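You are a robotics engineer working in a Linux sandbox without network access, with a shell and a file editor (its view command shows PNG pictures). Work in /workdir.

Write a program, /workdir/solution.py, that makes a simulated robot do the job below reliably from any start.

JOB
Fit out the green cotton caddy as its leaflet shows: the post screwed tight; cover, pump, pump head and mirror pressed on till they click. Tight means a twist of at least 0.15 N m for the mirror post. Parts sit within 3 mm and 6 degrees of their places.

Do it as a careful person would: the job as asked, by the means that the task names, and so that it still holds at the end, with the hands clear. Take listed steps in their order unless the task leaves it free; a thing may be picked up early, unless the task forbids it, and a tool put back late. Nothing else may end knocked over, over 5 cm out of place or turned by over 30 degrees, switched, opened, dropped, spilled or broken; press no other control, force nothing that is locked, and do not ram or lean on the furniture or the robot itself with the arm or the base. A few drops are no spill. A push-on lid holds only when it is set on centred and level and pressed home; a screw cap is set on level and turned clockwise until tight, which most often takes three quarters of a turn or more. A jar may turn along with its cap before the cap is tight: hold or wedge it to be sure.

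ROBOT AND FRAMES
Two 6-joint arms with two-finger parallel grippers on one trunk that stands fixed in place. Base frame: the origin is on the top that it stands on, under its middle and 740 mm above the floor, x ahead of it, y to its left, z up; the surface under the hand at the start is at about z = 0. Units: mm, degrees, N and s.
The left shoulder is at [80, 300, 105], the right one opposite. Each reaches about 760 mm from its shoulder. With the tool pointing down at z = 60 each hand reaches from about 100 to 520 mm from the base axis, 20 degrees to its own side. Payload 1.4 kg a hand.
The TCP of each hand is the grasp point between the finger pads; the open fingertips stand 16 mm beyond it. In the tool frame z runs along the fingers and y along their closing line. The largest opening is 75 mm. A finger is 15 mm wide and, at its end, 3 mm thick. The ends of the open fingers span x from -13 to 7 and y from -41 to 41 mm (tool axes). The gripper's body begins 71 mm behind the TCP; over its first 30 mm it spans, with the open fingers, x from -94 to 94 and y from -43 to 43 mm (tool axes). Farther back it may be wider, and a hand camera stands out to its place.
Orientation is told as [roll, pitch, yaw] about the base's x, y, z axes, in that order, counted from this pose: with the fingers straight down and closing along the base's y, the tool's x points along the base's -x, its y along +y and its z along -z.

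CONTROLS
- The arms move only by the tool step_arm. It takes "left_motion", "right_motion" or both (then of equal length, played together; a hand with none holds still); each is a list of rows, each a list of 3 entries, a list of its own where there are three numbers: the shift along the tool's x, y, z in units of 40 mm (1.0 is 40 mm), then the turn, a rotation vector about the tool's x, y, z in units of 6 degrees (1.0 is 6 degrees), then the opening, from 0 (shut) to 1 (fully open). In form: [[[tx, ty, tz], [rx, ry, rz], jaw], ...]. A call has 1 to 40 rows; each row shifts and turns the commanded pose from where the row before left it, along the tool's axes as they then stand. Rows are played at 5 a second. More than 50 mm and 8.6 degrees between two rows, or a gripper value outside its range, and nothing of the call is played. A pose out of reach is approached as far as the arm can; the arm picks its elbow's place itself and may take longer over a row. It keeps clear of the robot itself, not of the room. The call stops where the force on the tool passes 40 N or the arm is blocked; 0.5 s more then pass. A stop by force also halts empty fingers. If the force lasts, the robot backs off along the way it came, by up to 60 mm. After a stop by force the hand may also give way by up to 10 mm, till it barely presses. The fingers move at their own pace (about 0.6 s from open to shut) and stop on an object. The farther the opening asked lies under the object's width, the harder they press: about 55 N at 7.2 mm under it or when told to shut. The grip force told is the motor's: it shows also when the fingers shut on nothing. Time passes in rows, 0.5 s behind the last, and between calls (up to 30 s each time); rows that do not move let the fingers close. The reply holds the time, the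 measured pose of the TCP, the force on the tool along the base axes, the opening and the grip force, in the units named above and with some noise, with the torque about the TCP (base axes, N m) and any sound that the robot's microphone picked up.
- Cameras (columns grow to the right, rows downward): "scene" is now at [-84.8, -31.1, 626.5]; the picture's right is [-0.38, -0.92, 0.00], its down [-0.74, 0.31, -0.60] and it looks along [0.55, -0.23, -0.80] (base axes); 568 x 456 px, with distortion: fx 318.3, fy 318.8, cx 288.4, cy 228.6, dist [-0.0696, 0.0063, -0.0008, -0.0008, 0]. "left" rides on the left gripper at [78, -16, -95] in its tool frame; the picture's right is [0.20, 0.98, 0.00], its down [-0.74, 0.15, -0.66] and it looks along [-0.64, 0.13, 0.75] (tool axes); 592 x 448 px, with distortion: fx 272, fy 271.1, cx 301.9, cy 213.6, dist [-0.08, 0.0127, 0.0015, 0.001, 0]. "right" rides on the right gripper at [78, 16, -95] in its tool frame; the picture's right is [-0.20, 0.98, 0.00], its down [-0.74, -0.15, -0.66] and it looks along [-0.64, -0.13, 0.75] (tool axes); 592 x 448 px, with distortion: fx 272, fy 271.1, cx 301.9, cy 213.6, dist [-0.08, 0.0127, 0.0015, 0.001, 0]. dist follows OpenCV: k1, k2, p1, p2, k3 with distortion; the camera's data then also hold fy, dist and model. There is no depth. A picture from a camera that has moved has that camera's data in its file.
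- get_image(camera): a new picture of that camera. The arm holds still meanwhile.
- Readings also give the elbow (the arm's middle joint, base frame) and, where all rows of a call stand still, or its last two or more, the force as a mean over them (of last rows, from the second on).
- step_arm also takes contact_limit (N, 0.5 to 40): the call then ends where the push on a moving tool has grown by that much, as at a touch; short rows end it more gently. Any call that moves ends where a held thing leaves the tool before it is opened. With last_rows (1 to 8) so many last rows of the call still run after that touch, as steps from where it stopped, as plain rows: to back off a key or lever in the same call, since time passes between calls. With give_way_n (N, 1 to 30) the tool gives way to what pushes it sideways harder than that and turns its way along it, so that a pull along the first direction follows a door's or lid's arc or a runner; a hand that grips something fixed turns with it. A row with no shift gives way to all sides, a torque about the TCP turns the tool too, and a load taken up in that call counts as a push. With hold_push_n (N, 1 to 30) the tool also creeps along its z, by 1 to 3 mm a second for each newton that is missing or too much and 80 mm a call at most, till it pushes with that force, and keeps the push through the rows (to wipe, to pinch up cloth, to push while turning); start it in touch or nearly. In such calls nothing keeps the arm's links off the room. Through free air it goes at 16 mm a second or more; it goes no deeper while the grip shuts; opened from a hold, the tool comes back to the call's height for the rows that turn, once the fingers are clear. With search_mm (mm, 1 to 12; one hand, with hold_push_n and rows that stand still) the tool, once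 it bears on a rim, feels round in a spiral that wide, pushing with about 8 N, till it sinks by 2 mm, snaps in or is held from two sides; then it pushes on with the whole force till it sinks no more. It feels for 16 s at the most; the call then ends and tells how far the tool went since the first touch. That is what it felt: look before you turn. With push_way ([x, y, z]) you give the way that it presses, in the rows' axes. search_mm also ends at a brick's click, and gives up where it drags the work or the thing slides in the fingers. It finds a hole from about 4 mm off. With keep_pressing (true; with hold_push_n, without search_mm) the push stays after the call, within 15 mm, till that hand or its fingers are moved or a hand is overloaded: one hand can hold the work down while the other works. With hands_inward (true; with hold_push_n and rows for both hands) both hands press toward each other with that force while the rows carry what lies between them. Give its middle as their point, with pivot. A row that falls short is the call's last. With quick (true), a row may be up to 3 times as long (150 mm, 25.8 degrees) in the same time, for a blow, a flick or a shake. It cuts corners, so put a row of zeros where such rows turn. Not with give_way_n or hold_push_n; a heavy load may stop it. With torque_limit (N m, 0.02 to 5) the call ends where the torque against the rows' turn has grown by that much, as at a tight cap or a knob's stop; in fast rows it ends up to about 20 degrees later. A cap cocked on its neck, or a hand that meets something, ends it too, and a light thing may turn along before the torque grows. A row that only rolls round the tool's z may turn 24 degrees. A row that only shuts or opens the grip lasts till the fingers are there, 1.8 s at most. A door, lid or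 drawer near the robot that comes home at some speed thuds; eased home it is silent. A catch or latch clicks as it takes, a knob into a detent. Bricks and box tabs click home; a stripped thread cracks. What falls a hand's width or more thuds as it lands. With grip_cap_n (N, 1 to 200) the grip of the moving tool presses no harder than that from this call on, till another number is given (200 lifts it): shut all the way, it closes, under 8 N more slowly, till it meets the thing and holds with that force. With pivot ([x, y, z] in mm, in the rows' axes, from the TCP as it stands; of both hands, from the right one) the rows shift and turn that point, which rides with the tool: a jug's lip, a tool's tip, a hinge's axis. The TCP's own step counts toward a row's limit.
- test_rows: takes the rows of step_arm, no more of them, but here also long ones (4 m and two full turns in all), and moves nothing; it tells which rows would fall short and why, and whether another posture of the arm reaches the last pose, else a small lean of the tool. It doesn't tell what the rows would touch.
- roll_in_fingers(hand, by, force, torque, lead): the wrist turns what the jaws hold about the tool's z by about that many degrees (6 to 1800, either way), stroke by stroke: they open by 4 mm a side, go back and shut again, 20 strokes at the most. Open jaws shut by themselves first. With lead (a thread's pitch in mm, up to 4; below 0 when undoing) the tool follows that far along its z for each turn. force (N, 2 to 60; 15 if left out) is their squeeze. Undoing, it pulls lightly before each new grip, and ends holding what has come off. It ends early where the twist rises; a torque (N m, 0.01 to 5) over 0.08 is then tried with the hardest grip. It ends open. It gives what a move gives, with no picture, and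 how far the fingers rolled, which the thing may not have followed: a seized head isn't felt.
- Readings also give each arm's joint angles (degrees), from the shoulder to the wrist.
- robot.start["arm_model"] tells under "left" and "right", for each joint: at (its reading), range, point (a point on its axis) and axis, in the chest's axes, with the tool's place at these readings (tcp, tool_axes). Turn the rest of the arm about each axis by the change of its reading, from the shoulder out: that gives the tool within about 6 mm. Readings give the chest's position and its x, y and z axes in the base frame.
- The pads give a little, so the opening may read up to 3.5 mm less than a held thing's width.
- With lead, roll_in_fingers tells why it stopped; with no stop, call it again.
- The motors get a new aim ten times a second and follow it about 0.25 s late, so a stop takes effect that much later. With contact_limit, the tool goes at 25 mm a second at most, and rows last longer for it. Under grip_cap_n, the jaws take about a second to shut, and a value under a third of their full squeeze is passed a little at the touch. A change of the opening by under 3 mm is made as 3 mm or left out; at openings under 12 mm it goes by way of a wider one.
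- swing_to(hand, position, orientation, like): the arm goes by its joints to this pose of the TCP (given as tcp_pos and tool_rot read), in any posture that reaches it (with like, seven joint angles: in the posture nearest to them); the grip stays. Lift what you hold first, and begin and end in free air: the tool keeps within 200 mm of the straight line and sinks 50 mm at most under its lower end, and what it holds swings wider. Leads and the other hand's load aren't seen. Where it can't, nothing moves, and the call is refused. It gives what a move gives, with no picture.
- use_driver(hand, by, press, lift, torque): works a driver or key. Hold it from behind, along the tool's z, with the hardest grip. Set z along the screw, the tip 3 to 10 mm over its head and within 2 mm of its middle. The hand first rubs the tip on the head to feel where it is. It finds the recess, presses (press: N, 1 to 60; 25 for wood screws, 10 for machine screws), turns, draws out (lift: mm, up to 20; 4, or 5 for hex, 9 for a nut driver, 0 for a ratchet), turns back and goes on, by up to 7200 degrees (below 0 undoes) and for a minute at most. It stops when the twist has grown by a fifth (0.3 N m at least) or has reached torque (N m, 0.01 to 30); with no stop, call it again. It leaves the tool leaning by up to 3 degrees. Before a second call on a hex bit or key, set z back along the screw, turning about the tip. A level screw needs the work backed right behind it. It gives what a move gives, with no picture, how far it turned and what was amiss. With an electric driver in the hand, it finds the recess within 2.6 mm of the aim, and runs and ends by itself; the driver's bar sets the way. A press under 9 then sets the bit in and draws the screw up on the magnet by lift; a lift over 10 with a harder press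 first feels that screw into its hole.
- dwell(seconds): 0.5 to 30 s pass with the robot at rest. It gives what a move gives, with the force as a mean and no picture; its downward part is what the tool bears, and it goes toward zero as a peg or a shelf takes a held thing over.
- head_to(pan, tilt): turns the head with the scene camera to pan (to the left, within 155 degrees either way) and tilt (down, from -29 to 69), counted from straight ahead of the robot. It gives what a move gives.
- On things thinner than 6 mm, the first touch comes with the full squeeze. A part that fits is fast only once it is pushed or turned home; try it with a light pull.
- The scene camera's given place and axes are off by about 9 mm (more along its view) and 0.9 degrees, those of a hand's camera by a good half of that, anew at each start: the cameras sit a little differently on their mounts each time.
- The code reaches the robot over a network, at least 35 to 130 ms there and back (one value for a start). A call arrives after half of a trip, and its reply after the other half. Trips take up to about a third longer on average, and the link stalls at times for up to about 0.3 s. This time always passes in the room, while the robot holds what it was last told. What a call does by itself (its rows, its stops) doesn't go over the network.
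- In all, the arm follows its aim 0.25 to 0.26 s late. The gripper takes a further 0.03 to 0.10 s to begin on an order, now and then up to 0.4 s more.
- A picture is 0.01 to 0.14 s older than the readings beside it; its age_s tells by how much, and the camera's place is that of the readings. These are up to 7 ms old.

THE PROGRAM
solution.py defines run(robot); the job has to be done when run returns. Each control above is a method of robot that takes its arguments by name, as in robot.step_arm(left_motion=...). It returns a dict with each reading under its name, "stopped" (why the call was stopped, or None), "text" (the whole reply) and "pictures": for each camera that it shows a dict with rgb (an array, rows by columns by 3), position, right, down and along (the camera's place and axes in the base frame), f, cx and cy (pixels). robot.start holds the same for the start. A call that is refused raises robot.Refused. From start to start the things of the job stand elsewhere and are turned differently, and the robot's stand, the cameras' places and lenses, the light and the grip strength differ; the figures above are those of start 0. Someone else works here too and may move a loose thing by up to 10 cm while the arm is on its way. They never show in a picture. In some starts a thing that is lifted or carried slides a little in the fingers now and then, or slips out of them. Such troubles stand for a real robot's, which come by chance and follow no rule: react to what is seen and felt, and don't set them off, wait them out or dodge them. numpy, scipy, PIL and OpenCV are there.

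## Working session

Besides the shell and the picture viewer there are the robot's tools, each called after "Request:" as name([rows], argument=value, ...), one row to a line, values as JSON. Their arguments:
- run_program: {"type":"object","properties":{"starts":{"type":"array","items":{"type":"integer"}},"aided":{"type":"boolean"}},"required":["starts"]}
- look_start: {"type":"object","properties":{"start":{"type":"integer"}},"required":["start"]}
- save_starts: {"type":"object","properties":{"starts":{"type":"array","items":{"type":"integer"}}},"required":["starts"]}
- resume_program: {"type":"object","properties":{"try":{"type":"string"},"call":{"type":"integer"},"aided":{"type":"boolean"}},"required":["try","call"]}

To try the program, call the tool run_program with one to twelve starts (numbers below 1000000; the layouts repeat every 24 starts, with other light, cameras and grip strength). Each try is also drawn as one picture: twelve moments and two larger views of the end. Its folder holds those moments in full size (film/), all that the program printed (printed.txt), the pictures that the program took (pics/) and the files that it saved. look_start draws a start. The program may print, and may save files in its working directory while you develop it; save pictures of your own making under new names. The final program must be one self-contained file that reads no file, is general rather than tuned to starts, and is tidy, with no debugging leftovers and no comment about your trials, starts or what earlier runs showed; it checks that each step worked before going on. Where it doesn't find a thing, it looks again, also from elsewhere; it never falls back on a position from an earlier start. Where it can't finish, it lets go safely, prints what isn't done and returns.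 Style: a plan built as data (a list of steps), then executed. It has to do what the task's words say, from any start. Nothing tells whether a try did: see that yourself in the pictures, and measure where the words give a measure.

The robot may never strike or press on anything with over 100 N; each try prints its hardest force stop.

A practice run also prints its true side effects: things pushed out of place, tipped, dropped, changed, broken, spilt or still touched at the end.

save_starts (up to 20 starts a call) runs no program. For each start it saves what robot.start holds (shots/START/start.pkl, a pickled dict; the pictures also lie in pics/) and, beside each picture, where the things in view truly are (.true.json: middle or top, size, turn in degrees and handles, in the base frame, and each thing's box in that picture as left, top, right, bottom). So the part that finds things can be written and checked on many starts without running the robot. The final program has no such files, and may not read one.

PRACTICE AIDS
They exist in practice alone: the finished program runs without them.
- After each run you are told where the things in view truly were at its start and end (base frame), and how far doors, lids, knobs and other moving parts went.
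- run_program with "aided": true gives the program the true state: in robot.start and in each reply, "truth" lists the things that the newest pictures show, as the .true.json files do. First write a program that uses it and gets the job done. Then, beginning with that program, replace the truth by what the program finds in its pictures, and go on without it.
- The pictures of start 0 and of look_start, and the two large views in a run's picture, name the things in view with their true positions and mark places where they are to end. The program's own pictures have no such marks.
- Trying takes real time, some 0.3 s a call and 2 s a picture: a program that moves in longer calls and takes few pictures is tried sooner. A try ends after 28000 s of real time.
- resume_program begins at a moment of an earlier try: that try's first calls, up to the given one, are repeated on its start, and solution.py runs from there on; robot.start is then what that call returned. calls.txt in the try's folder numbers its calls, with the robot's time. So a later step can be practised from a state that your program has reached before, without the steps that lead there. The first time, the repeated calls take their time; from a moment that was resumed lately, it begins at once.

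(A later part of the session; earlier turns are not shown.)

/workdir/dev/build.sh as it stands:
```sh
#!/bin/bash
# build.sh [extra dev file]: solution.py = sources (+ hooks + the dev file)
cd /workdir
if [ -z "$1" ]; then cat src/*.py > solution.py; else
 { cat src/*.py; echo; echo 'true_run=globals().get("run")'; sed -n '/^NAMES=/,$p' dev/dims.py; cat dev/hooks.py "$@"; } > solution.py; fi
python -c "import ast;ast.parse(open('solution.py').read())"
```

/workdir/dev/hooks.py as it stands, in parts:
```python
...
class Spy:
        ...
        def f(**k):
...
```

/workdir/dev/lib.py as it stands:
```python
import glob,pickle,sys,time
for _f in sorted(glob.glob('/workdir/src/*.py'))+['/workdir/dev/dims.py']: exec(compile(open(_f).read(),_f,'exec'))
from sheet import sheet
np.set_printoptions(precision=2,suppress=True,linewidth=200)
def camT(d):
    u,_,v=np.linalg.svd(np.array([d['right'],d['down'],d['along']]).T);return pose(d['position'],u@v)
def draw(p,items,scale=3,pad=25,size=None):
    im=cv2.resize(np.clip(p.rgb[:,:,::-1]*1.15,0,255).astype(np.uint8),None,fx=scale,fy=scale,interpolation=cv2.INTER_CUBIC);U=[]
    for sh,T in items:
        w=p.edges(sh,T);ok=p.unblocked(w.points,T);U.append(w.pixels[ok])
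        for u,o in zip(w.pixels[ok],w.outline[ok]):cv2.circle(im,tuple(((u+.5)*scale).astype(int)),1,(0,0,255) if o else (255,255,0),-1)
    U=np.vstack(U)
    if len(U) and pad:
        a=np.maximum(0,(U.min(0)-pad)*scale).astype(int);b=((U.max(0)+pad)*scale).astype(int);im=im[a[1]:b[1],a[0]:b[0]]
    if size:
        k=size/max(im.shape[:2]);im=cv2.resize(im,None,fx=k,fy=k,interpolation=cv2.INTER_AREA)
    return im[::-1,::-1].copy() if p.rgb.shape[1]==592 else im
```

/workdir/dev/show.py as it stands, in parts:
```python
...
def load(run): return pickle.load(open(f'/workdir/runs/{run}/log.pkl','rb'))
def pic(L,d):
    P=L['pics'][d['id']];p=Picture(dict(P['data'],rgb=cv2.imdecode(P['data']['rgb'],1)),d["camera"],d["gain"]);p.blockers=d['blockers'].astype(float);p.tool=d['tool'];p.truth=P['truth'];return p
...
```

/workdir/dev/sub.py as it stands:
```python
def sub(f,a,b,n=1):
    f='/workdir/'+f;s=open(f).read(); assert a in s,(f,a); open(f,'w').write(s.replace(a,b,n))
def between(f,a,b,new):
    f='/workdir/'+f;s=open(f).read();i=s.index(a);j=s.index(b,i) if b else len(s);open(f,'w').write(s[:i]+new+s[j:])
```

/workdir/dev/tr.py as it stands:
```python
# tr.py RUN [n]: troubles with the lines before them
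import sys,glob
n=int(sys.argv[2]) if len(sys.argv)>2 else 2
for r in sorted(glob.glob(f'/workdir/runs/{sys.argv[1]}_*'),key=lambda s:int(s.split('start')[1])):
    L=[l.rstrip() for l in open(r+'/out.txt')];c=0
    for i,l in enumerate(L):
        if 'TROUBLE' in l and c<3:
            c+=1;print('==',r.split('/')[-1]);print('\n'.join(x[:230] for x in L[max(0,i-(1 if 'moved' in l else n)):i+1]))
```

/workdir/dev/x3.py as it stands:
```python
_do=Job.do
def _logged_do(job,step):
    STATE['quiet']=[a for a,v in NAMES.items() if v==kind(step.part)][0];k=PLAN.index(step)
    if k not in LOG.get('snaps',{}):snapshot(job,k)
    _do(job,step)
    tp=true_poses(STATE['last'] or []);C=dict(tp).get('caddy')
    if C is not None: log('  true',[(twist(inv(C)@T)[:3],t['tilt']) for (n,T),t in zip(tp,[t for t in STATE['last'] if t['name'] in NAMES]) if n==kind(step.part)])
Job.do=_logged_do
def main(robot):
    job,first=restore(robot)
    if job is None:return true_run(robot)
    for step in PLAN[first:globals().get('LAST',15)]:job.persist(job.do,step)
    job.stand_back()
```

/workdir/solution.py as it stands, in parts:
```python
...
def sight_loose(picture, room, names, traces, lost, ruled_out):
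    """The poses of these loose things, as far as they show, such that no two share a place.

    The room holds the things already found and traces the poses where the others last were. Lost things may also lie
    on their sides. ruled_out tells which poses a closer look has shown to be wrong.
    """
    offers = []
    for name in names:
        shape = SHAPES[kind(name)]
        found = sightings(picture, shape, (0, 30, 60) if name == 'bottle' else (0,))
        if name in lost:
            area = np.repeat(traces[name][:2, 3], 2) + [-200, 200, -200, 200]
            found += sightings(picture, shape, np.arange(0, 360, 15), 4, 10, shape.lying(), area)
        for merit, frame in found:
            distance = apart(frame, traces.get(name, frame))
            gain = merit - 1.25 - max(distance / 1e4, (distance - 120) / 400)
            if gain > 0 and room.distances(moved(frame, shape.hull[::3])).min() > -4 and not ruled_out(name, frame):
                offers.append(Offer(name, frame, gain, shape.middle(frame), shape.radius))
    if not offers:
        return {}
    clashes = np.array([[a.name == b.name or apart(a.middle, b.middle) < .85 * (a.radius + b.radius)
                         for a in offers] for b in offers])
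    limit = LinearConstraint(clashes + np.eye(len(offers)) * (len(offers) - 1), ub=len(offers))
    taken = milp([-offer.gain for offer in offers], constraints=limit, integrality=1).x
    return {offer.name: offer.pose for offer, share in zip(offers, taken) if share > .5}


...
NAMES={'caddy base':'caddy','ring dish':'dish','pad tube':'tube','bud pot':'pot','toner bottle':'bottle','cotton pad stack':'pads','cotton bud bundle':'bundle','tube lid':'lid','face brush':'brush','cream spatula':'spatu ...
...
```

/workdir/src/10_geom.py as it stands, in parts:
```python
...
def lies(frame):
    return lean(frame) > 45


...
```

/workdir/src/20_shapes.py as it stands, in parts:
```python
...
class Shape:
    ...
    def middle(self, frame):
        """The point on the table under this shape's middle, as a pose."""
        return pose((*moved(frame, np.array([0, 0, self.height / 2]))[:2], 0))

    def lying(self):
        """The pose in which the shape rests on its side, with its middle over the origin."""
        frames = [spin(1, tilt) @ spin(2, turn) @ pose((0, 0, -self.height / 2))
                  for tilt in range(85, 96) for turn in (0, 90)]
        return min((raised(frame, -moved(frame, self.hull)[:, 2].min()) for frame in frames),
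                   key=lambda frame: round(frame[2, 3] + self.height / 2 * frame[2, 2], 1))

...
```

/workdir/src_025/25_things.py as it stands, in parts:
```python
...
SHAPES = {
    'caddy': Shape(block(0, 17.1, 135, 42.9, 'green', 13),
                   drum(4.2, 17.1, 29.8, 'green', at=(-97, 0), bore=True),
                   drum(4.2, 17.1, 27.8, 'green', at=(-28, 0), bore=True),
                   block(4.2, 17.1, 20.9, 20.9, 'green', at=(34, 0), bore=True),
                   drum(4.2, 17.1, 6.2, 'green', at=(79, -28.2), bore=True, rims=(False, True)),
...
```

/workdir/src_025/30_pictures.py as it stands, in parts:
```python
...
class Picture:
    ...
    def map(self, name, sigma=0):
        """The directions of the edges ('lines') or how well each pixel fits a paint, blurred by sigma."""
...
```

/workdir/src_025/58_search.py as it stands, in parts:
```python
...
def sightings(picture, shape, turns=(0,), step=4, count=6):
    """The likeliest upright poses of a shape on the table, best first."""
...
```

Request:
resume_program(try="025_start36", call=117, aided=true)

```text
start 36: the program ran to its end; ended at 1328 s after 667 calls; force stops 0; side effects: none; picture: runs/028_start36/film.png
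truly, at the start (base frame, mm): caddy base middle [279.0, -57.0, 16.0], turned -97.0 degrees; ring dish middle [452.0, -42.0, 7.0], turned -82.0 degrees; pad tube middle [214.0, 138.0, 39.0], turned -119.0 degrees; bud pot middle [387.0, 45.0, 20.0], turned -90.0 degrees; toner bottle middle [485.0, 163.0, 35.0], turned -71.0 degrees; cotton pad stack middle [226.0, 224.0, 15.0], turned -82.0 degrees; cotton pad stack middle [405.0, 146.0, 15.0], turned -115.0 degrees; cotton bud bundle middle [462.0, 71.0, 36.0], turned -91.0 degrees; tube lid middle [323.0, 136.0, 14.0], turned -88.0 degrees; face brush middle [334.0, -334.0, 78.0], turned -88.0 degrees; cream spatula middle [384.0, -335.0, 68.0], turned 2.0 degrees; mirror post middle [313.0, -254.0, 49.0], turned -68.0 degrees; toner pump middle [284.0, -335.0, 39.0], turned -88.0 degrees; bud cover middle [478.0, -154.0, 27.0], turned -94.0 degrees; pump head middle [473.0, -221.0, 11.0], turned -71.0 degrees; swivel mirror middle [441.0, -331.0, 84.0], turned -88.0 degrees
truly, at the end (base frame, mm): caddy base middle [279.0, -57.0, 16.0], turned -97.0 degrees; ring dish middle [279.0, -157.0, 25.0], turned -84.0 degrees; pad tube middle [291.0, 40.0, 44.0], turned -122.0 degrees; bud pot middle [282.0, -30.0, 25.0], turned 77.0 degrees; toner bottle middle [274.0, -90.0, 40.0], turned -97.0 degrees; cotton pad stack middle [226.0, 224.0, 15.0], turned -82.0 degrees; cotton pad stack middle [405.0, 146.0, 15.0], turned -115.0 degrees; cotton bud bundle middle [462.0, 71.0, 36.0], turned -91.0 degrees; tube lid middle [323.0, 136.0, 14.0], turned -88.0 degrees; face brush middle [334.0, -334.0, 78.0], turned -88.0 degrees; cream spatula middle [384.0, -335.0, 68.0], turned 2.0 degrees; mirror post middle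 [279.0, -156.0, 71.0], turned 44.0 degrees; toner pump middle [284.0, -335.0, 39.0], turned -88.0 degrees; bud cover middle [478.0, -154.0, 27.0], turned -94.0 degrees; pump head middle [473.0, -221.0, 11.0], turned -71.0 degrees; swivel mirror middle [441.0, -331.0, 84.0], turned -88.0 degrees
```

```bash
cd /workdir; grep -E "STEP|replan|TOPPLED|TURNED|TROUBLE|DEV|ends|down|SURVEY|true|SLID|SAYS|real|Trace" runs/028_start36/out.txt | sed 's/cadd 0 leaf -1 rack -1//;s/pump .* dish//;s/pads .*//;s/array//g' | cut -c1-180
```

```text
[126 260] SURVEY missing []   1 post 3 pot 2 bott 5 tube 3 
[126 260] STEP post right tilt 0 cost 2.1 goal [ 293.9 -174.4   22.4] 0
[135 289]  replan post right tilt 0 cost 2.1 goal [ 293.9 -174.4   22.4] 0
[154 322] SURVEY missing ['post']   1 pot 2 bott 5 tube 3 
[156 343] SURVEY missing ['post']   1 pot 2 bott 5 tube 3 
[158 352] SURVEY missing ['post']   1 pot 2 bott 5 tube 3 
[160 366] SURVEY missing []   1 pot 2 bott 5 tube 3 
[162 375] TOPPLED post [([231.0, -265.0, 12.0], 91, 150.0)] (([ 268.2, -242.9,   11.9]), ([-4.7, -8.8, -0.2])) meant [-3.6 -7.7  5.2]
[162 375] STEP post right tilt 90 cost 5.0 goal [ 221.3 -326.7   11.9] 91
[167 385]  replan post right tilt 90 cost 5.1 goal [ 221.3 -326.7   11.9] 91
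[183 415]   down [ 0.6  0.8  0.5  0.2 -0.2  0.3]
[190 426] SURVEY missing ['post']   1 pot 2 bott 5 tube 3 
[192 451] SURVEY missing ['post']   1 pot 2 bott 5 tube 3 
[194 467] SURVEY missing ['post']   1 pot 2 bott 5 tube 3 
[196 485] SURVEY missing []   1 pot 2 bott 5 tube 3 
[198 497] TURNED post [([229.0, -265.0, 11.0], 91, -31.0)]
[198 497] STEP post right tilt 70 cost 5.3 goal [ 326.  -273.6    0. ] 0
[203 502]  replan post right tilt 70 cost 5.3 goal [ 326.  -273.6    0. ] 0
[217 528]   down [-2.2  3.3 -1.5  0.8  0.6 -0. ]
[220 532] STEP post right tilt 0 cost 2.1 goal [ 293.9 -174.4   22.4] 0
[226 537]  replan post right tilt 0 cost 2.1 goal [ 293.9 -174.4   22.4] 0
[326 772] STEP pot right tilt 10 cost 3.6 goal [294.1 -47.4   5. ] 0
[331 782]  replan pot right tilt 10 cost 3.6 goal [294.1 -47.4   5. ] 0
[352 831] SURVEY missing []   1 post 1 pot 1 bott 3 tube 2 
[353 831] TOPPLED pot [([210.0, 5.0, 20.0], 0, 46.0)] (([220.8, -14.3,   0. ]), ([ 0.,  0., 10.])) meant [-7.6 -1.2  6.3]
[353 831] STEP pot right tilt 5 cost 3.4 goal [294.1 -47.4   5. ] 0
[358 878]  replan pot right tilt 5 cost 3.5 goal [294.1 -47.4   5. ] 0
[383 917] STEP bottle left tilt 15 cost 4.3 goal [ 287.3 -108.6    5. ] 0
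[395 946]  replan bottle left tilt 15 cost 4.3 goal [ 287.3 -108.6    5. ] 0
[414 984] SURVEY missing []   1 post 1 pot 1 bott 34 tube 2 
[415 984] TOPPLED bottle [([377.0, 81.0, 20.0], 90, -5.0)] (([384.6,  29.3,  19.6]), ([ 0.4, 10. ,  0. ])) meant [2.1 7.8 5.9]
[415 984] STEP bottle left tilt 90 cost 11.2 goal [367.5  92.2  19.6] 90
[420 1012]  replan bottle left tilt 90 cost 9.3 goal [367.5  92.2  19.6] 90
[429 1023]   SLID
[436 1041]   down [ 0.7 -0.8  1.2  0.2 -0.1  0.1]
[443 1053] SURVEY missing []   1 post 1 pot 1 bott 35 tube 2 
[444 1053] TURNED bottle [([372.0, 83.0, 20.0], 90, -148.0)]
[444 1053] STEP bottle left tilt 108 cost 2.8 goal [380.5  56.2  19.6] 90
[449 1081]  replan bottle left tilt 108 cost 2.8 goal [380.5  56.2  19.6] 90
[464 1102]   down [ 0.7 -0.7 -1.4 -0.   0.4 -0.2]
[467 1106] STEP bottle right tilt 55 cost 6.4 goal [397.5  26.6   0. ] 0
[474 1125]  replan bottle right tilt 55 cost 6.4 goal [382.7  65.5   0. ] 0
[492 1160]   down [-1.9  1.5 -0.9  0.6  0.4 -0.2]
[495 1164] STEP bottle left tilt 15 cost 4.3 goal [ 287.3 -108.6    5. ] 0
[503 1180]  replan bottle left tilt 15 cost 4.3 goal [ 287.3 -108.6    5. ] 0
[526 1214] STEP tube left tilt 10 cost 2.0 goal [304.1  21.    5. ] 0
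[532 1221]  replan tube left tilt 10 cost 2.0 goal [304.1  21.    5. ] 0
[542 1238]    SAYS step_arm None left hand out of reach, approached as far as the arm can: row 19 (row 19: the arm would meet the robot's body; short by 2.0 mm and 4.0 degrees)
[542 1238] DEV trouble the left arm was stopped on its way
[546 1246]   down [ 1.5 -0.6  2.3  0.4 -0.8 -0.5]
[555 1263] SURVEY missing []   1 post 1 pot 1 bott 1 tube 6 
[555 1263] STEP tube left tilt 10 cost 2.0 goal [304.1  21.    5. ] 0
[564 1292]  replan tube left tilt 10 cost 2.0 goal [304.1  21.    5. ] 0
[590 1328] real s 833
```

```bash
cd /workdir/dev; cat > m4.py <<'E'
from show import *
L=load(sys.argv[1]);name=sys.argv[2]
for n in map(int,sys.argv[3:]):
    F=[f for f in L['fits'] if f['n']==n and f['name']==name];p=pic(L,F[0]['pics'][0]);sh=SHAPES[name]
    print(n,[(f['match'][0][:2,3].round().tolist(),np.round(f['match'][1:3],2).tolist()) for f in F if lies(f['match'][0]) and f['match'][1]>.5])
    c=[t['centre'] for t in p.truth if NAMES.get(t['name'])==name];print(c);t=time.time()
    S=sightings(p,sh,np.arange(0,360,15),4,10,sh.lying(),np.repeat(c[0][:2],2)+[-200,200,-200,200]);print(round(time.time()-t),[(round(s.merit,2),sh.middle(s.pose)[:2,3].round().tolist()) for s in S[:4]])
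E
python m4.py 028_start36 post 154 156 190 | sed 's/np.float64//g'
```

```text
154 [([271.0, -242.0], [0.59, 0.92]), ([409.0, -367.0], [0.54, 0.35])]
[[231.0, -265.0, 12.0]]
10 [((1.14), [247.0, -284.0]), ((0.8), [259.0, -246.0]), ((0.65), [250.0, -429.0]), ((0.64), [197.0, -358.0])]
156 [([422.0, -373.0], [0.5, 0.17]), ([271.0, -242.0], [0.61, 0.92]), ([486.0, -414.0], [0.53, 0.46])]
[[231.0, -265.0, 12.0]]
10 [((1.21), [248.0, -284.0]), ((0.8), [255.0, -342.0]), ((0.71), [198.0, -360.0]), ((0.64), [247.0, -461.0])]
190 [([264.0, -250.0], [0.5, 0.87])]
[[229.0, -265.0, 11.0]]
10 [((1.01), [241.0, -292.0]), ((0.72), [253.0, -349.0]), ((0.71), [260.0, -247.0]), ((0.71), [195.0, -355.0])]
```

```bash
cd /workdir; python - <<'E'
exec(open('/workdir/dev/sub.py').read())
sub('src/58_search.py',"gain = merit - 1.25 - max(","gain = merit - (1.25 if shape.radius > 15 else .9) - max(")
E
dev/build.sh dev/x3.py
```

```text
(no output)
```

Request:
run_program(starts=[5,33,34,38,48,14,24,41], aided=true)

```text
start 5: the program ran to its end; ended at 853 s after 524 calls; force stops 0; side effects: none; picture: runs/029_start5/film.png
truly, at the start (base frame, mm): caddy base middle [264.0, -140.0, 16.0], turned -91.0 degrees; ring dish middle [361.0, -227.0, 7.0], turned -92.0 degrees; pad tube middle [299.0, 47.0, 39.0], turned -95.0 degrees; bud pot middle [439.0, -174.0, 20.0], turned -86.0 degrees; toner bottle middle [438.0, 103.0, 35.0], turned -96.0 degrees; cotton pad stack middle [260.0, 128.0, 15.0], turned -116.0 degrees; cotton pad stack middle [469.0, -14.0, 15.0], turned -88.0 degrees; cotton bud bundle middle [465.0, -91.0, 36.0], turned -93.0 degrees; tube lid middle [389.0, 1.0, 14.0], turned -78.0 degrees; face brush middle [313.0, -447.0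, 78.0], turned -87.0 degrees; cream spatula middle [363.0, -445.0, 68.0], turned 3.0 degrees; mirror post middle [296.0, -355.0, 49.0], turned -122.0 degrees; bud cover middle [374.0, -301.0, 27.0], turned -96.0 degrees; pump head middle [452.0, -359.0, 11.0], turned -88.0 degrees; swivel mirror middle [420.0, -442.0, 84.0], turned -87.0 degrees; drawer divider middle [411.0, 276.0, 17.0], turned -90.0 degrees
truly, at the end (base frame, mm): caddy base middle [264.0, -140.0, 16.0], turned -91.0 degrees; ring dish middle [275.0, -239.0, 26.0], turned -120.0 degrees; pad tube middle [299.0, 47.0, 39.0], turned -95.0 degrees; bud pot middle [264.0, -113.0, 25.0], turned -47.0 degrees; toner bottle middle [263.0, -175.0, 40.0], turned 179.0 degrees; cotton pad stack middle [260.0, 128.0, 15.0], turned -116.0 degrees; cotton pad stack middle [469.0, -14.0, 15.0], turned -88.0 degrees; cotton bud bundle middle [465.0, -91.0, 36.0], turned -93.0 degrees; tube lid middle [389.0, 1.0, 14.0], turned -78.0 degrees; face brush middle [313.0, -447.0, 78.0], turned -87.0 degrees; cream spatula middle [363.0, -445.0, 68.0], turned 3.0 degrees; mirror post middle [275.0, -239.0, 71.0], turned -33.0 degrees; toner pump middle [263.0, -450.0, 39.0], turned -87.0 degrees; bud cover middle [374.0, -301.0, 27.0], turned -96.0 degrees; pump head middle [452.0, -359.0, 11.0], turned -88.0 degrees; swivel mirror middle [420.0, -442.0, 84.0], turned -87.0 degrees
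Trying again: the right arm was stopped on its way.
Trying again: the hand does not get down to the bottle.
Trying again: the hand does not get down to the bottle.
Trying again: the hand does not get down to the tube.
Trying again: the hand does not get down to the tube.
Trying again: the hand does not get down to the tube.
Trying again: the hand does not get down to the tube.
Trying again: the hand does not get down to the tube.
Not fitted: tube, pads 1, pads 2, bundle, pump, cover, head, lid, spatula, brush, mirror (the hand does not get down to the tube).

start 33: the program ran to its end; ended at 1030 s after 779 calls; force stops 0; side effects: none; picture: runs/029_start33/film.png
truly, at the start (base frame, mm): caddy base middle [289.0, -153.0, 16.0], turned -88.0 degrees; ring dish middle [323.0, -340.0, 7.0], turned -97.0 degrees; pad tube middle [286.0, 49.0, 39.0], turned -88.0 degrees; bud pot middle [451.0, -154.0, 20.0], turned -85.0 degrees; toner bottle middle [452.0, 73.0, 35.0], turned -102.0 degrees; cotton pad stack middle [214.0, 132.0, 15.0], turned -61.0 degrees; cotton pad stack middle [343.0, 137.0, 15.0], turned -99.0 degrees; cotton bud bundle middle [472.0, -50.0, 36.0], turned -85.0 degrees; tube lid middle [373.0, 40.0, 14.0], turned -85.0 degrees; cream spatula middle [300.0, -434.0, 68.0], turned 6.0 degrees; mirror post middle [226.0, -340.0, 49.0], turned -65.0 degrees; bud cover middle [457.0, -229.0, 27.0], turned -93.0 degrees; pump head middle [408.0, -320.0, 11.0], turned -57.0 degrees; swivel mirror middle [356.0, -428.0, 84.0], turned -84.0 degrees; drawer divider middle [411.0, 276.0, 17.0], turned -90.0 degrees; drawer divider middle [455.0, 276.0, 17.0], turned -90.0 degrees
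truly, at the end (base frame, mm): caddy base middle [289.0, -153.0, 16.0], turned -88.0 degrees; ring dish middle [304.0, -252.0, 26.0], turned -123.0 degrees; pad tube middle [286.0, -56.0, 44.0], turned -98.0 degrees; bud pot middle [288.0, -126.0, 25.0], turned -98.0 degrees; toner bottle middle [289.0, -188.0, 40.0], turned -178.0 degrees; cotton pad stack middle [286.0, -56.0, 54.0], turned -84.0 degrees; cotton pad stack middle [285.0, -55.0, 24.0], turned -127.0 degrees; cotton bud bundle middle [287.0, -127.0, 45.0], turned -68.0 degrees; tube lid middle [285.0, -56.0, 90.0], turned -103.0 degrees; face brush middle [263.0, -234.0, 57.0], turned -2.0 degrees; cream spatula middle [264.0, -269.0, 47.0], turned 91.0 degrees; mirror post middle [305.0, -252.0, 71.0], turned 18.0 degrees; toner pump middle [289.0, -188.0, 58.0], turned -61.0 degrees; bud cover middle [288.0, -126.0, 62.0], turned -51.0 degrees; pump head middle [289.0, -188.0, 94.0], turned -44.0 degrees; swivel mirror middle [305.0, -252.0, 151.0], turned -88.0 degrees

start 34: the program ran to its end; ended at 988 s after 691 calls; force stops 0; side effects: none; picture: runs/029_start34/film.png
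truly, at the start (base frame, mm): caddy base middle [265.0, -53.0, 16.0], turned -85.0 degrees; ring dish middle [378.0, -96.0, 7.0], turned -89.0 degrees; pad tube middle [226.0, 140.0, 39.0], turned -70.0 degrees; bud pot middle [458.0, -42.0, 20.0], turned -80.0 degrees; toner bottle middle [485.0, 185.0, 35.0], turned -89.0 degrees; cotton pad stack middle [230.0, 244.0, 15.0], turned -82.0 degrees; cotton pad stack middle [318.0, 150.0, 15.0], turned -64.0 degrees; cotton bud bundle middle [413.0, 117.0, 36.0], turned -109.0 degrees; tube lid middle [373.0, 5.0, 14.0], turned -81.0 degrees; face brush middle [364.0, -311.0, 78.0], turned -104.0 degrees; cream spatula middle [412.0, -323.0, 68.0], turned -14.0 degrees; mirror post middle [198.0, -241.0, 49.0], turned -84.0 degrees; toner pump middle [315.0, -300.0, 39.0], turned -104.0 degrees; bud cover middle [468.0, -140.0, 27.0], turned -83.0 degrees; pump head middle [417.0, -220.0, 11.0], turned -79.0 degrees; swivel mirror middle [468.0, -336.0, 84.0], turned -104.0 degrees
truly, at the end (base frame, mm): caddy base middle [265.0, -53.0, 16.0], turned -85.0 degrees; ring dish middle [286.0, -151.0, 25.0], turned -89.0 degrees; pad tube middle [257.0, 44.0, 44.0], turned -79.0 degrees; bud pot middle [263.0, -25.0, 25.0], turned -60.0 degrees; toner bottle middle [267.0, -87.0, 40.0], turned -175.0 degrees; cotton pad stack middle [256.0, 44.0, 54.0], turned -85.0 degrees; cotton pad stack middle [258.0, 43.0, 24.0], turned -86.0 degrees; cotton bud bundle middle [262.0, -24.0, 45.0], turned -137.0 degrees; tube lid middle [257.0, 44.0, 90.0], turned -95.0 degrees; face brush middle [243.0, -134.0, 57.0], turned -45.0 degrees; cream spatula middle [246.0, -169.0, 47.0], turned 94.0 degrees; mirror post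 middle [286.0, -151.0, 71.0], turned 25.0 degrees; toner pump middle [267.0, -87.0, 58.0], turned -44.0 degrees; bud cover middle [263.0, -25.0, 62.0], turned -35.0 degrees; pump head middle [267.0, -87.0, 94.0], turned -47.0 degrees; swivel mirror middle [286.0, -151.0, 151.0], turned -86.0 degrees

start 38: the program ran to its end; ended at 1100 s after 1756 calls; force stops 0; side effects: none; picture: runs/029_start38/film.png
truly, at the start (base frame, mm): caddy base middle [246.0, -49.0, 16.0], turned -88.0 degrees; ring dish middle [390.0, -130.0, 7.0], turned -84.0 degrees; pad tube middle [287.0, 137.0, 39.0], turned -94.0 degrees; bud pot middle [431.0, 14.0, 20.0], turned -91.0 degrees; toner bottle middle [478.0, 169.0, 35.0], turned -124.0 degrees; cotton pad stack middle [180.0, 242.0, 15.0], turned -61.0 degrees; cotton pad stack middle [279.0, 239.0, 15.0], turned -102.0 degrees; cotton bud bundle middle [483.0, 95.0, 36.0], turned -97.0 degrees; tube lid middle [382.0, 135.0, 14.0], turned -95.0 degrees; face brush middle [275.0, -333.0, 78.0], turned -75.0 degrees; cream spatula middle [323.0, -320.0, 68.0], turned 15.0 degrees; mirror post middle [322.0, -242.0, 49.0], turned -61.0 degrees; toner pump middle [227.0, -346.0, 39.0], turned -75.0 degrees; bud cover middle [475.0, -66.0, 27.0], turned -75.0 degrees; pump head middle [396.0, -209.0, 11.0], turned -57.0 degrees; swivel mirror middle [378.0, -305.0, 84.0], turned -75.0 degrees
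truly, at the end (base frame, mm): caddy base middle [246.0, -49.0, 16.0], turned -88.0 degrees; ring dish middle [262.0, -148.0, 26.0], turned -75.0 degrees; pad tube middle [242.0, 48.0, 44.0], turned -113.0 degrees; bud pot middle [245.0, -21.0, 25.0], turned -115.0 degrees; toner bottle middle [247.0, -83.0, 40.0], turned -178.0 degrees; cotton pad stack middle [242.0, 47.0, 24.0], turned -147.0 degrees; cotton pad stack middle [241.0, 49.0, 54.0], turned -111.0 degrees; cotton bud bundle middle [244.0, -21.0, 45.0], turned -132.0 degrees; tube lid middle [242.0, 48.0, 90.0], turned -122.0 degrees; face brush middle [221.0, -129.0, 57.0], turned -16.0 degrees; cream spatula middle [223.0, -164.0, 47.0], turned 93.0 degrees; mirror post middle [263.0, -147.0, 71.0], turned 22.0 degrees; toner pump middle [247.0, -83.0, 58.0], turned 97.0 degrees; bud cover middle [245.0, -21.0, 62.0], turned -31.0 degrees; pump head middle [247.0, -83.0, 94.0], turned -21.0 degrees; swivel mirror middle [263.0, -147.0, 151.0], turned -87.0 degrees

start 48: the program ran to its end; ended at 1069 s after 1018 calls; force stops 0; side effects: none; picture: runs/029_start48/film.png
truly, at the start (base frame, mm): caddy base middle [257.0, -157.0, 16.0], turned -101.0 degrees; ring dish middle [370.0, -285.0, 7.0], turned -92.0 degrees; pad tube middle [263.0, 45.0, 39.0], turned -94.0 degrees; bud pot middle [414.0, -132.0, 20.0], turned -55.0 degrees; toner bottle middle [484.0, 115.0, 35.0], turned -83.0 degrees; cotton pad stack middle [222.0, 144.0, 15.0], turned -63.0 degrees; cotton pad stack middle [377.0, 137.0, 15.0], turned -98.0 degrees; cotton bud bundle middle [477.0, -35.0, 36.0], turned -128.0 degrees; tube lid middle [388.0, 21.0, 14.0], turned -83.0 degrees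; face brush middle [313.0, -406.0, 78.0], turned -105.0 degrees; cream spatula middle [361.0, -419.0, 68.0], turned -15.0 degrees; mirror post middle [373.0, -213.0, 49.0], turned -81.0 degrees; toner pump middle [264.0, -392.0, 39.0], turned -105.0 degrees; bud cover middle [465.0, -240.0, 27.0], turned -98.0 degrees; pump head middle [479.0, -308.0, 11.0], turned -89.0 degrees; swivel mirror middle [416.0, -434.0, 84.0], turned -105.0 degrees
truly, at the end (base frame, mm): caddy base middle [257.0, -158.0, 16.0], turned -101.0 degrees; ring dish middle [250.0, -258.0, 25.0], turned -36.0 degrees; pad tube middle [275.0, -62.0, 44.0], turned -106.0 degrees; bud pot middle [262.0, -130.0, 25.0], turned -39.0 degrees; toner bottle middle [250.0, -191.0, 40.0], turned 168.0 degrees; cotton pad stack middle [277.0, -62.0, 54.0], turned -84.0 degrees; cotton pad stack middle [276.0, -63.0, 24.0], turned -135.0 degrees; cotton bud bundle middle [261.0, -131.0, 45.0], turned -119.0 degrees; tube lid middle [275.0, -62.0, 90.0], turned -102.0 degrees; face brush middle [213.0, -230.0, 57.0], turned -55.0 degrees; cream spatula middle [206.0, -264.0, 47.0], turned 79.0 degrees; mirror post middle [250.0, -257.0, 71.0], turned -26.0 degrees; toner pump middle [250.0, -191.0, 58.0], turned -50.0 degrees; bud cover middle [262.0, -130.0, 62.0], turned -51.0 degrees; pump head middle [250.0, -191.0, 94.0], turned -57.0 degrees; swivel mirror middle [250.0, -257.0, 151.0], turned -101.0 degrees

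start 14: the program ran to its end; ended at 1079 s after 1813 calls; force stops 0; side effects: none; picture: runs/029_start14/film.png
truly, at the start (base frame, mm): caddy base middle [246.0, -49.0, 16.0], turned -88.0 degrees; ring dish middle [390.0, -130.0, 7.0], turned -84.0 degrees; pad tube middle [287.0, 137.0, 39.0], turned -94.0 degrees; bud pot middle [431.0, 14.0, 20.0], turned -91.0 degrees; toner bottle middle [478.0, 169.0, 35.0], turned -124.0 degrees; cotton pad stack middle [180.0, 242.0, 15.0], turned -61.0 degrees; cotton pad stack middle [279.0, 239.0, 15.0], turned -102.0 degrees; cotton bud bundle middle [483.0, 95.0, 36.0], turned -97.0 degrees; tube lid middle [382.0, 135.0, 14.0], turned -95.0 degrees; face brush middle [275.0, -333.0, 78.0], turned -75.0 degrees; cream spatula middle [323.0, -320.0, 68.0], turned 15.0 degrees; mirror post middle [322.0, -242.0, 49.0], turned -61.0 degrees; toner pump middle [227.0, -346.0, 39.0], turned -75.0 degrees; bud cover middle [475.0, -66.0, 27.0], turned -75.0 degrees; pump head middle [396.0, -209.0, 11.0], turned -57.0 degrees; swivel mirror middle [378.0, -305.0, 84.0], turned -75.0 degrees
truly, at the end (base frame, mm): caddy base middle [246.0, -49.0, 16.0], turned -88.0 degrees; ring dish middle [263.0, -148.0, 26.0], turned -75.0 degrees; pad tube middle [242.0, 48.0, 44.0], turned -112.0 degrees; bud pot middle [245.0, -20.0, 25.0], turned -115.0 degrees; toner bottle middle [247.0, -83.0, 40.0], turned -178.0 degrees; cotton pad stack middle [241.0, 47.0, 24.0], turned -149.0 degrees; cotton pad stack middle [241.0, 49.0, 54.0], turned -112.0 degrees; cotton bud bundle middle [245.0, -19.0, 45.0], turned -131.0 degrees; tube lid middle [241.0, 48.0, 90.0], turned -123.0 degrees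; face brush middle [221.0, -129.0, 57.0], turned -17.0 degrees; cream spatula middle [223.0, -164.0, 47.0], turned 93.0 degrees; mirror post middle [263.0, -147.0, 71.0], turned 30.0 degrees; toner pump middle [247.0, -83.0, 58.0], turned 94.0 degrees; bud cover middle [245.0, -20.0, 62.0], turned -32.0 degrees; pump head middle [247.0, -83.0, 94.0], turned -21.0 degrees; swivel mirror middle [263.0, -147.0, 151.0], turned -87.0 degrees

start 24: the program ran to its end; ended at 811 s after 474 calls; force stops 0; side effects: none; picture: runs/029_start24/film.png
truly, at the start (base frame, mm): caddy base middle [257.0, -157.0, 16.0], turned -101.0 degrees; ring dish middle [370.0, -285.0, 7.0], turned -92.0 degrees; pad tube middle [263.0, 45.0, 39.0], turned -94.0 degrees; bud pot middle [414.0, -132.0, 20.0], turned -55.0 degrees; toner bottle middle [484.0, 115.0, 35.0], turned -83.0 degrees; cotton pad stack middle [222.0, 144.0, 15.0], turned -63.0 degrees; cotton pad stack middle [377.0, 137.0, 15.0], turned -98.0 degrees; cotton bud bundle middle [477.0, -35.0, 36.0], turned -128.0 degrees; tube lid middle [388.0, 21.0, 14.0], turned -83.0 degrees; face brush middle [313.0, -406.0, 78.0], turned -105.0 degrees; cream spatula middle [361.0, -419.0, 68.0], turned -15.0 degrees; mirror post middle [373.0, -213.0, 49.0], turned -81.0 degrees; toner pump middle [264.0, -392.0, 39.0], turned -105.0 degrees; bud cover middle [465.0, -240.0, 27.0], turned -98.0 degrees; pump head middle [479.0, -308.0, 11.0], turned -89.0 degrees; swivel mirror middle [416.0, -434.0, 84.0], turned -105.0 degrees
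truly, at the end (base frame, mm): caddy base middle [257.0, -158.0, 16.0], turned -101.0 degrees; ring dish middle [249.0, -257.0, 25.0], turned -53.0 degrees; pad tube middle [263.0, 45.0, 39.0], turned -94.0 degrees; bud pot middle [262.0, -130.0, 25.0], turned -2.0 degrees; toner bottle middle [480.0, 109.0, 35.0], turned -83.0 degrees; cotton pad stack middle [222.0, 144.0, 15.0], turned -63.0 degrees; cotton pad stack middle [377.0, 137.0, 15.0], turned -98.0 degrees; cotton bud bundle middle [477.0, -35.0, 36.0], turned -128.0 degrees; tube lid middle [388.0, 21.0, 14.0], turned -83.0 degrees; face brush middle [313.0, -406.0, 78.0], turned -105.0 degrees; cream spatula middle [361.0, -419.0, 68.0], turned -15.0 degrees; mirror post middle [250.0, -257.0, 71.0], turned -31.0 degrees; toner pump middle [264.0, -392.0, 39.0], turned -105.0 degrees; bud cover middle [465.0, -240.0, 27.0], turned -98.0 degrees; pump head middle [479.0, -308.0, 11.0], turned -89.0 degrees; swivel mirror middle [416.0, -434.0, 84.0], turned -105.0 degrees
Trying again: the right arm was stopped on its way.
Trying again: the pot has been moved.
Trying again: the hand does not get down to the bottle.
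Trying again: the hand does not get down to the bottle.
Trying again: the hand does not get down to the bottle.
Trying again: the hand does not get down to the bottle.
Trying again: the hand does not get down to the bottle.
Not fitted: bottle, tube, pads 1, pads 2, bundle, pump, cover, head, lid, spatula, brush, mirror (the hand does not get down to the bottle).

start 41: the program ran to its end; ended at 876 s after 536 calls; force stops 0; side effects: none; picture: runs/029_start41/film.png
truly, at the start (base frame, mm): caddy base middle [292.0, -55.0, 16.0], turned -91.0 degrees; ring dish middle [381.0, -76.0, 7.0], turned -83.0 degrees; pad tube middle [189.0, 78.0, 39.0], turned -85.0 degrees; bud pot middle [465.0, -6.0, 20.0], turned -61.0 degrees; toner bottle middle [538.0, 151.0, 35.0], turned -87.0 degrees; cotton pad stack middle [211.0, 262.0, 15.0], turned -58.0 degrees; cotton pad stack middle [456.0, 221.0, 15.0], turned -122.0 degrees; cotton bud bundle middle [475.0, 112.0, 36.0], turned -106.0 degrees; tube lid middle [386.0, 113.0, 14.0], turned -88.0 degrees; face brush middle [365.0, -324.0, 78.0], turned -70.0 degrees; cream spatula middle [412.0, -306.0, 68.0], turned 20.0 degrees; mirror post middle [236.0, -239.0, 49.0], turned -118.0 degrees; toner pump middle [318.0, -341.0, 39.0], turned -70.0 degrees; bud cover middle [479.0, -140.0, 27.0], turned -110.0 degrees; pump head middle [388.0, -181.0, 11.0], turned -108.0 degrees; swivel mirror middle [466.0, -286.0, 84.0], turned -70.0 degrees
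truly, at the end (base frame, mm): caddy base middle [292.0, -56.0, 16.0], turned -91.0 degrees; ring dish middle [302.0, -156.0, 26.0], turned -89.0 degrees; pad tube middle [293.0, 42.0, 44.0], turned -73.0 degrees; bud pot middle [292.0, -27.0, 25.0], turned -49.0 degrees; toner bottle middle [291.0, -90.0, 40.0], turned 179.0 degrees; cotton pad stack middle [292.0, 42.0, 24.0], turned -47.0 degrees; cotton pad stack middle [292.0, 42.0, 54.0], turned -158.0 degrees; cotton bud bundle middle [293.0, -26.0, 45.0], turned -123.0 degrees; tube lid middle [386.0, 113.0, 14.0], turned -88.0 degrees; face brush middle [365.0, -324.0, 78.0], turned -70.0 degrees; cream spatula middle [412.0, -306.0, 68.0], turned 20.0 degrees; mirror post middle [303.0, -155.0, 71.0], turned -40.0 degrees; toner pump middle [291.0, -90.0, 58.0], turned -50.0 degrees; bud cover middle [292.0, -27.0, 62.0], turned -67.0 degrees; pump head middle [388.0, -181.0, 11.0], turned -108.0 degrees; swivel mirror middle [466.0, -286.0, 84.0], turned -70.0 degrees
Trying again: the bundle has been moved.
Trying again: no hand can bring the head to its place.
Trying again: no hand can bring the head to its place.
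Trying again: no hand can bring the head to its place.
Trying again: no hand can bring the head to its place.
Trying again: no hand can bring the head to its place.
Not fitted: head, lid, spatula, brush, mirror (no hand can bring the head to its place).
```

```bash
cd /workdir; ls; wc -l src/*.py; python dev/tr.py 029 6 | tail -60
```

```text
dev
pics
runs
shots
solution.py
src
src_024
src_025
start0
v
   97 src/10_geom.py
  178 src/20_shapes.py
   44 src/25_things.py
   47 src/27_plan.py
  230 src/30_pictures.py
  268 src/40_arms.py
  125 src/50_room.py
  125 src/55_choice.py
   79 src/58_search.py
   34 src/60_setup.py
  611 src/70_job.py
 1838 total
[205 426]   turn 5 z 107.5 twist 0.02 [-8. 39. 10.]
[206 429]   turn 5 z 107.5 twist 0.03 [22. 10. 11.]
[207 432]   turn 5 z 107.5 twist 0.05 [ -6. -16.  10.]
[208 435]   turn 5 z 107.2 twist -0.22 [-2. 60.  6.]
[216 456]    SAYS step_arm stopped in row 12 (right hand): the held thing left the tool; the commanded pose is now the measured one stopped in row 12 (right hand): the held thing left the tool; the commanded pose is now the measur
[216 456] TROUBLE the right arm was stopped on its way
== 029_start5
[295 609]   part bottle [-1.2 -1.4 -1.6  0.   0.   1.1] [0.56, 0.87, 0.01, 237.0, 0.89]
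[295 609]   grasp off [-31.3  15.  -29.3  -5.2  -6.3   3.4]
[297 610]   part bottle [ 1.3  0.6 -0.5  0.   0.  -0.3] [0.55, 0.84, 0.01, 277.0, 1.0]
[297 610]   grasp off [-24.3   8.9 -20.7  -5.2  -6.2   2. ]
[299 611]   part bottle [-0.3  1.  -1.2  0.   0.   0.4] [0.57, 0.83, 0.02, 248.0, 0.91]
[299 611]   grasp off [-24.5   6.9 -20.4  -4.3  -6.    2.4]
[299 611] TROUBLE the hand does not get down to the bottle
== 029_start5
[311 637]   part bottle [ 0.7 -1.6 -1.4  0.   0.   0.9] [0.57, 0.86, 0.01, 244.0, 0.88]
[311 637]   grasp off [-32.8  13.5 -26.   -4.9  -6.1   3.6]
[313 638]   part bottle [ 0.5  1.  -1.2  0.   0.  -0.5] [0.54, 0.79, 0.05, 259.0, 0.91]
[313 638]   grasp off [-25.1   7.6 -16.9  -4.3  -5.8   2.3]
[315 639]   part bottle [ 0.2  0.6 -0.9  0.   0.   0.4] [0.54, 0.8, 0.05, 260.0, 0.91]
[315 639]   grasp off [-24.9   7.7 -16.7  -4.1  -5.8   2.6]
[315 639] TROUBLE the hand does not get down to the bottle
== 029_start24
[203 407]   turn 4 z 105.8 twist -0.28 [ 7. 29.  7.]
[211 427]   turn 5 z 105.7 twist -0.04 [-7. 33.  8.]
[212 430]   turn 5 z 105.9 twist -0.0 [40. 18. 10.]
[213 433]   turn 5 z 105.9 twist -0.09 [-3.  2.  7.]
[214 435]   turn 5 z 105.3 twist -0.24 [-2. 14.  8.]
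[222 456]    SAYS step_arm stopped in row 12 (right hand): the held thing left the tool; the commanded pose is now the measured one stopped in row 12 (right hand): the held thing left the tool; the commanded pose is now the measur
[222 456] TROUBLE the right arm was stopped on its way
== 029_start24
[273 582]   WATCH pot [0.28, 0.42, 1.0, 62.0, 0.82]
[273 582] TROUBLE the pot has been moved
== 029_start24
[315 652]   part bottle [-1.  -2.3 -0.2  0.   0.  -0.7] [0.41, 0.86, 0.04, 223.0, 0.82]
[315 652]   grasp off [-22.4 -14.5 -30.3   6.4  -4.   -4.2]
[317 654]   part bottle [ 1.6 -0.1  0.2  0.   0.  -1.8] [0.37, 0.85, 0.02, 273.0, 0.98]
[317 654]   grasp off [-16.5 -12.1 -24.9   6.3  -3.8  -3.7]
[319 655]   part bottle [ 1.  -0.   0.   0.   0.  -1.6] [0.36, 0.86, 0.03, 273.0, 0.98]
[319 655]   grasp off [-15.8 -11.9 -24.3   6.3  -3.9  -3.5]
[319 655] TROUBLE the hand does not get down to the bottle
== 029_start41
[358 656]   WATCH bundle [0.16, 0.0, 0.99, 45.0, 1.0]
[358 656] TROUBLE the bundle has been moved
== 029_start41
[493 840]   push 8 [-1.2  0.2  0.2] [-0.6 -0.6  9.3]
[494 841]    SAYS step_arm None heard: snap
[494 841]   push 12 [-1.7  0.4 -1.3] [ 0.8  0.4 13.3]
[495 842]   low [-0.8  0.3  0.8]
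[498 846]   true [(array([-29. ,  -0.5,  36. ]), 0)]
[498 846] SNAP 10
[498 846] TROUBLE no hand can bring the head to its place
== 029_start41
[494 841]   push 12 [-1.7  0.4 -1.3] [ 0.8  0.4 13.3]
[495 842]   low [-0.8  0.3  0.8]
[498 846]   true [(array([-29. ,  -0.5,  36. ]), 0)]
[498 846] SNAP 10
[498 846] TROUBLE no hand can bring the head to its place
[501 853] SURVEY missing [] cadd 0 leaf -1 rack -1 brus 1 spat 2 mirr 3 dish 1 post 0 pot 1 bott 0 tube 1 pads 2 pads 2 bund 2 pump 0 cove 1 head 15 lid 3 cup -1
[501 853] TROUBLE no hand can bring the head to its place
```

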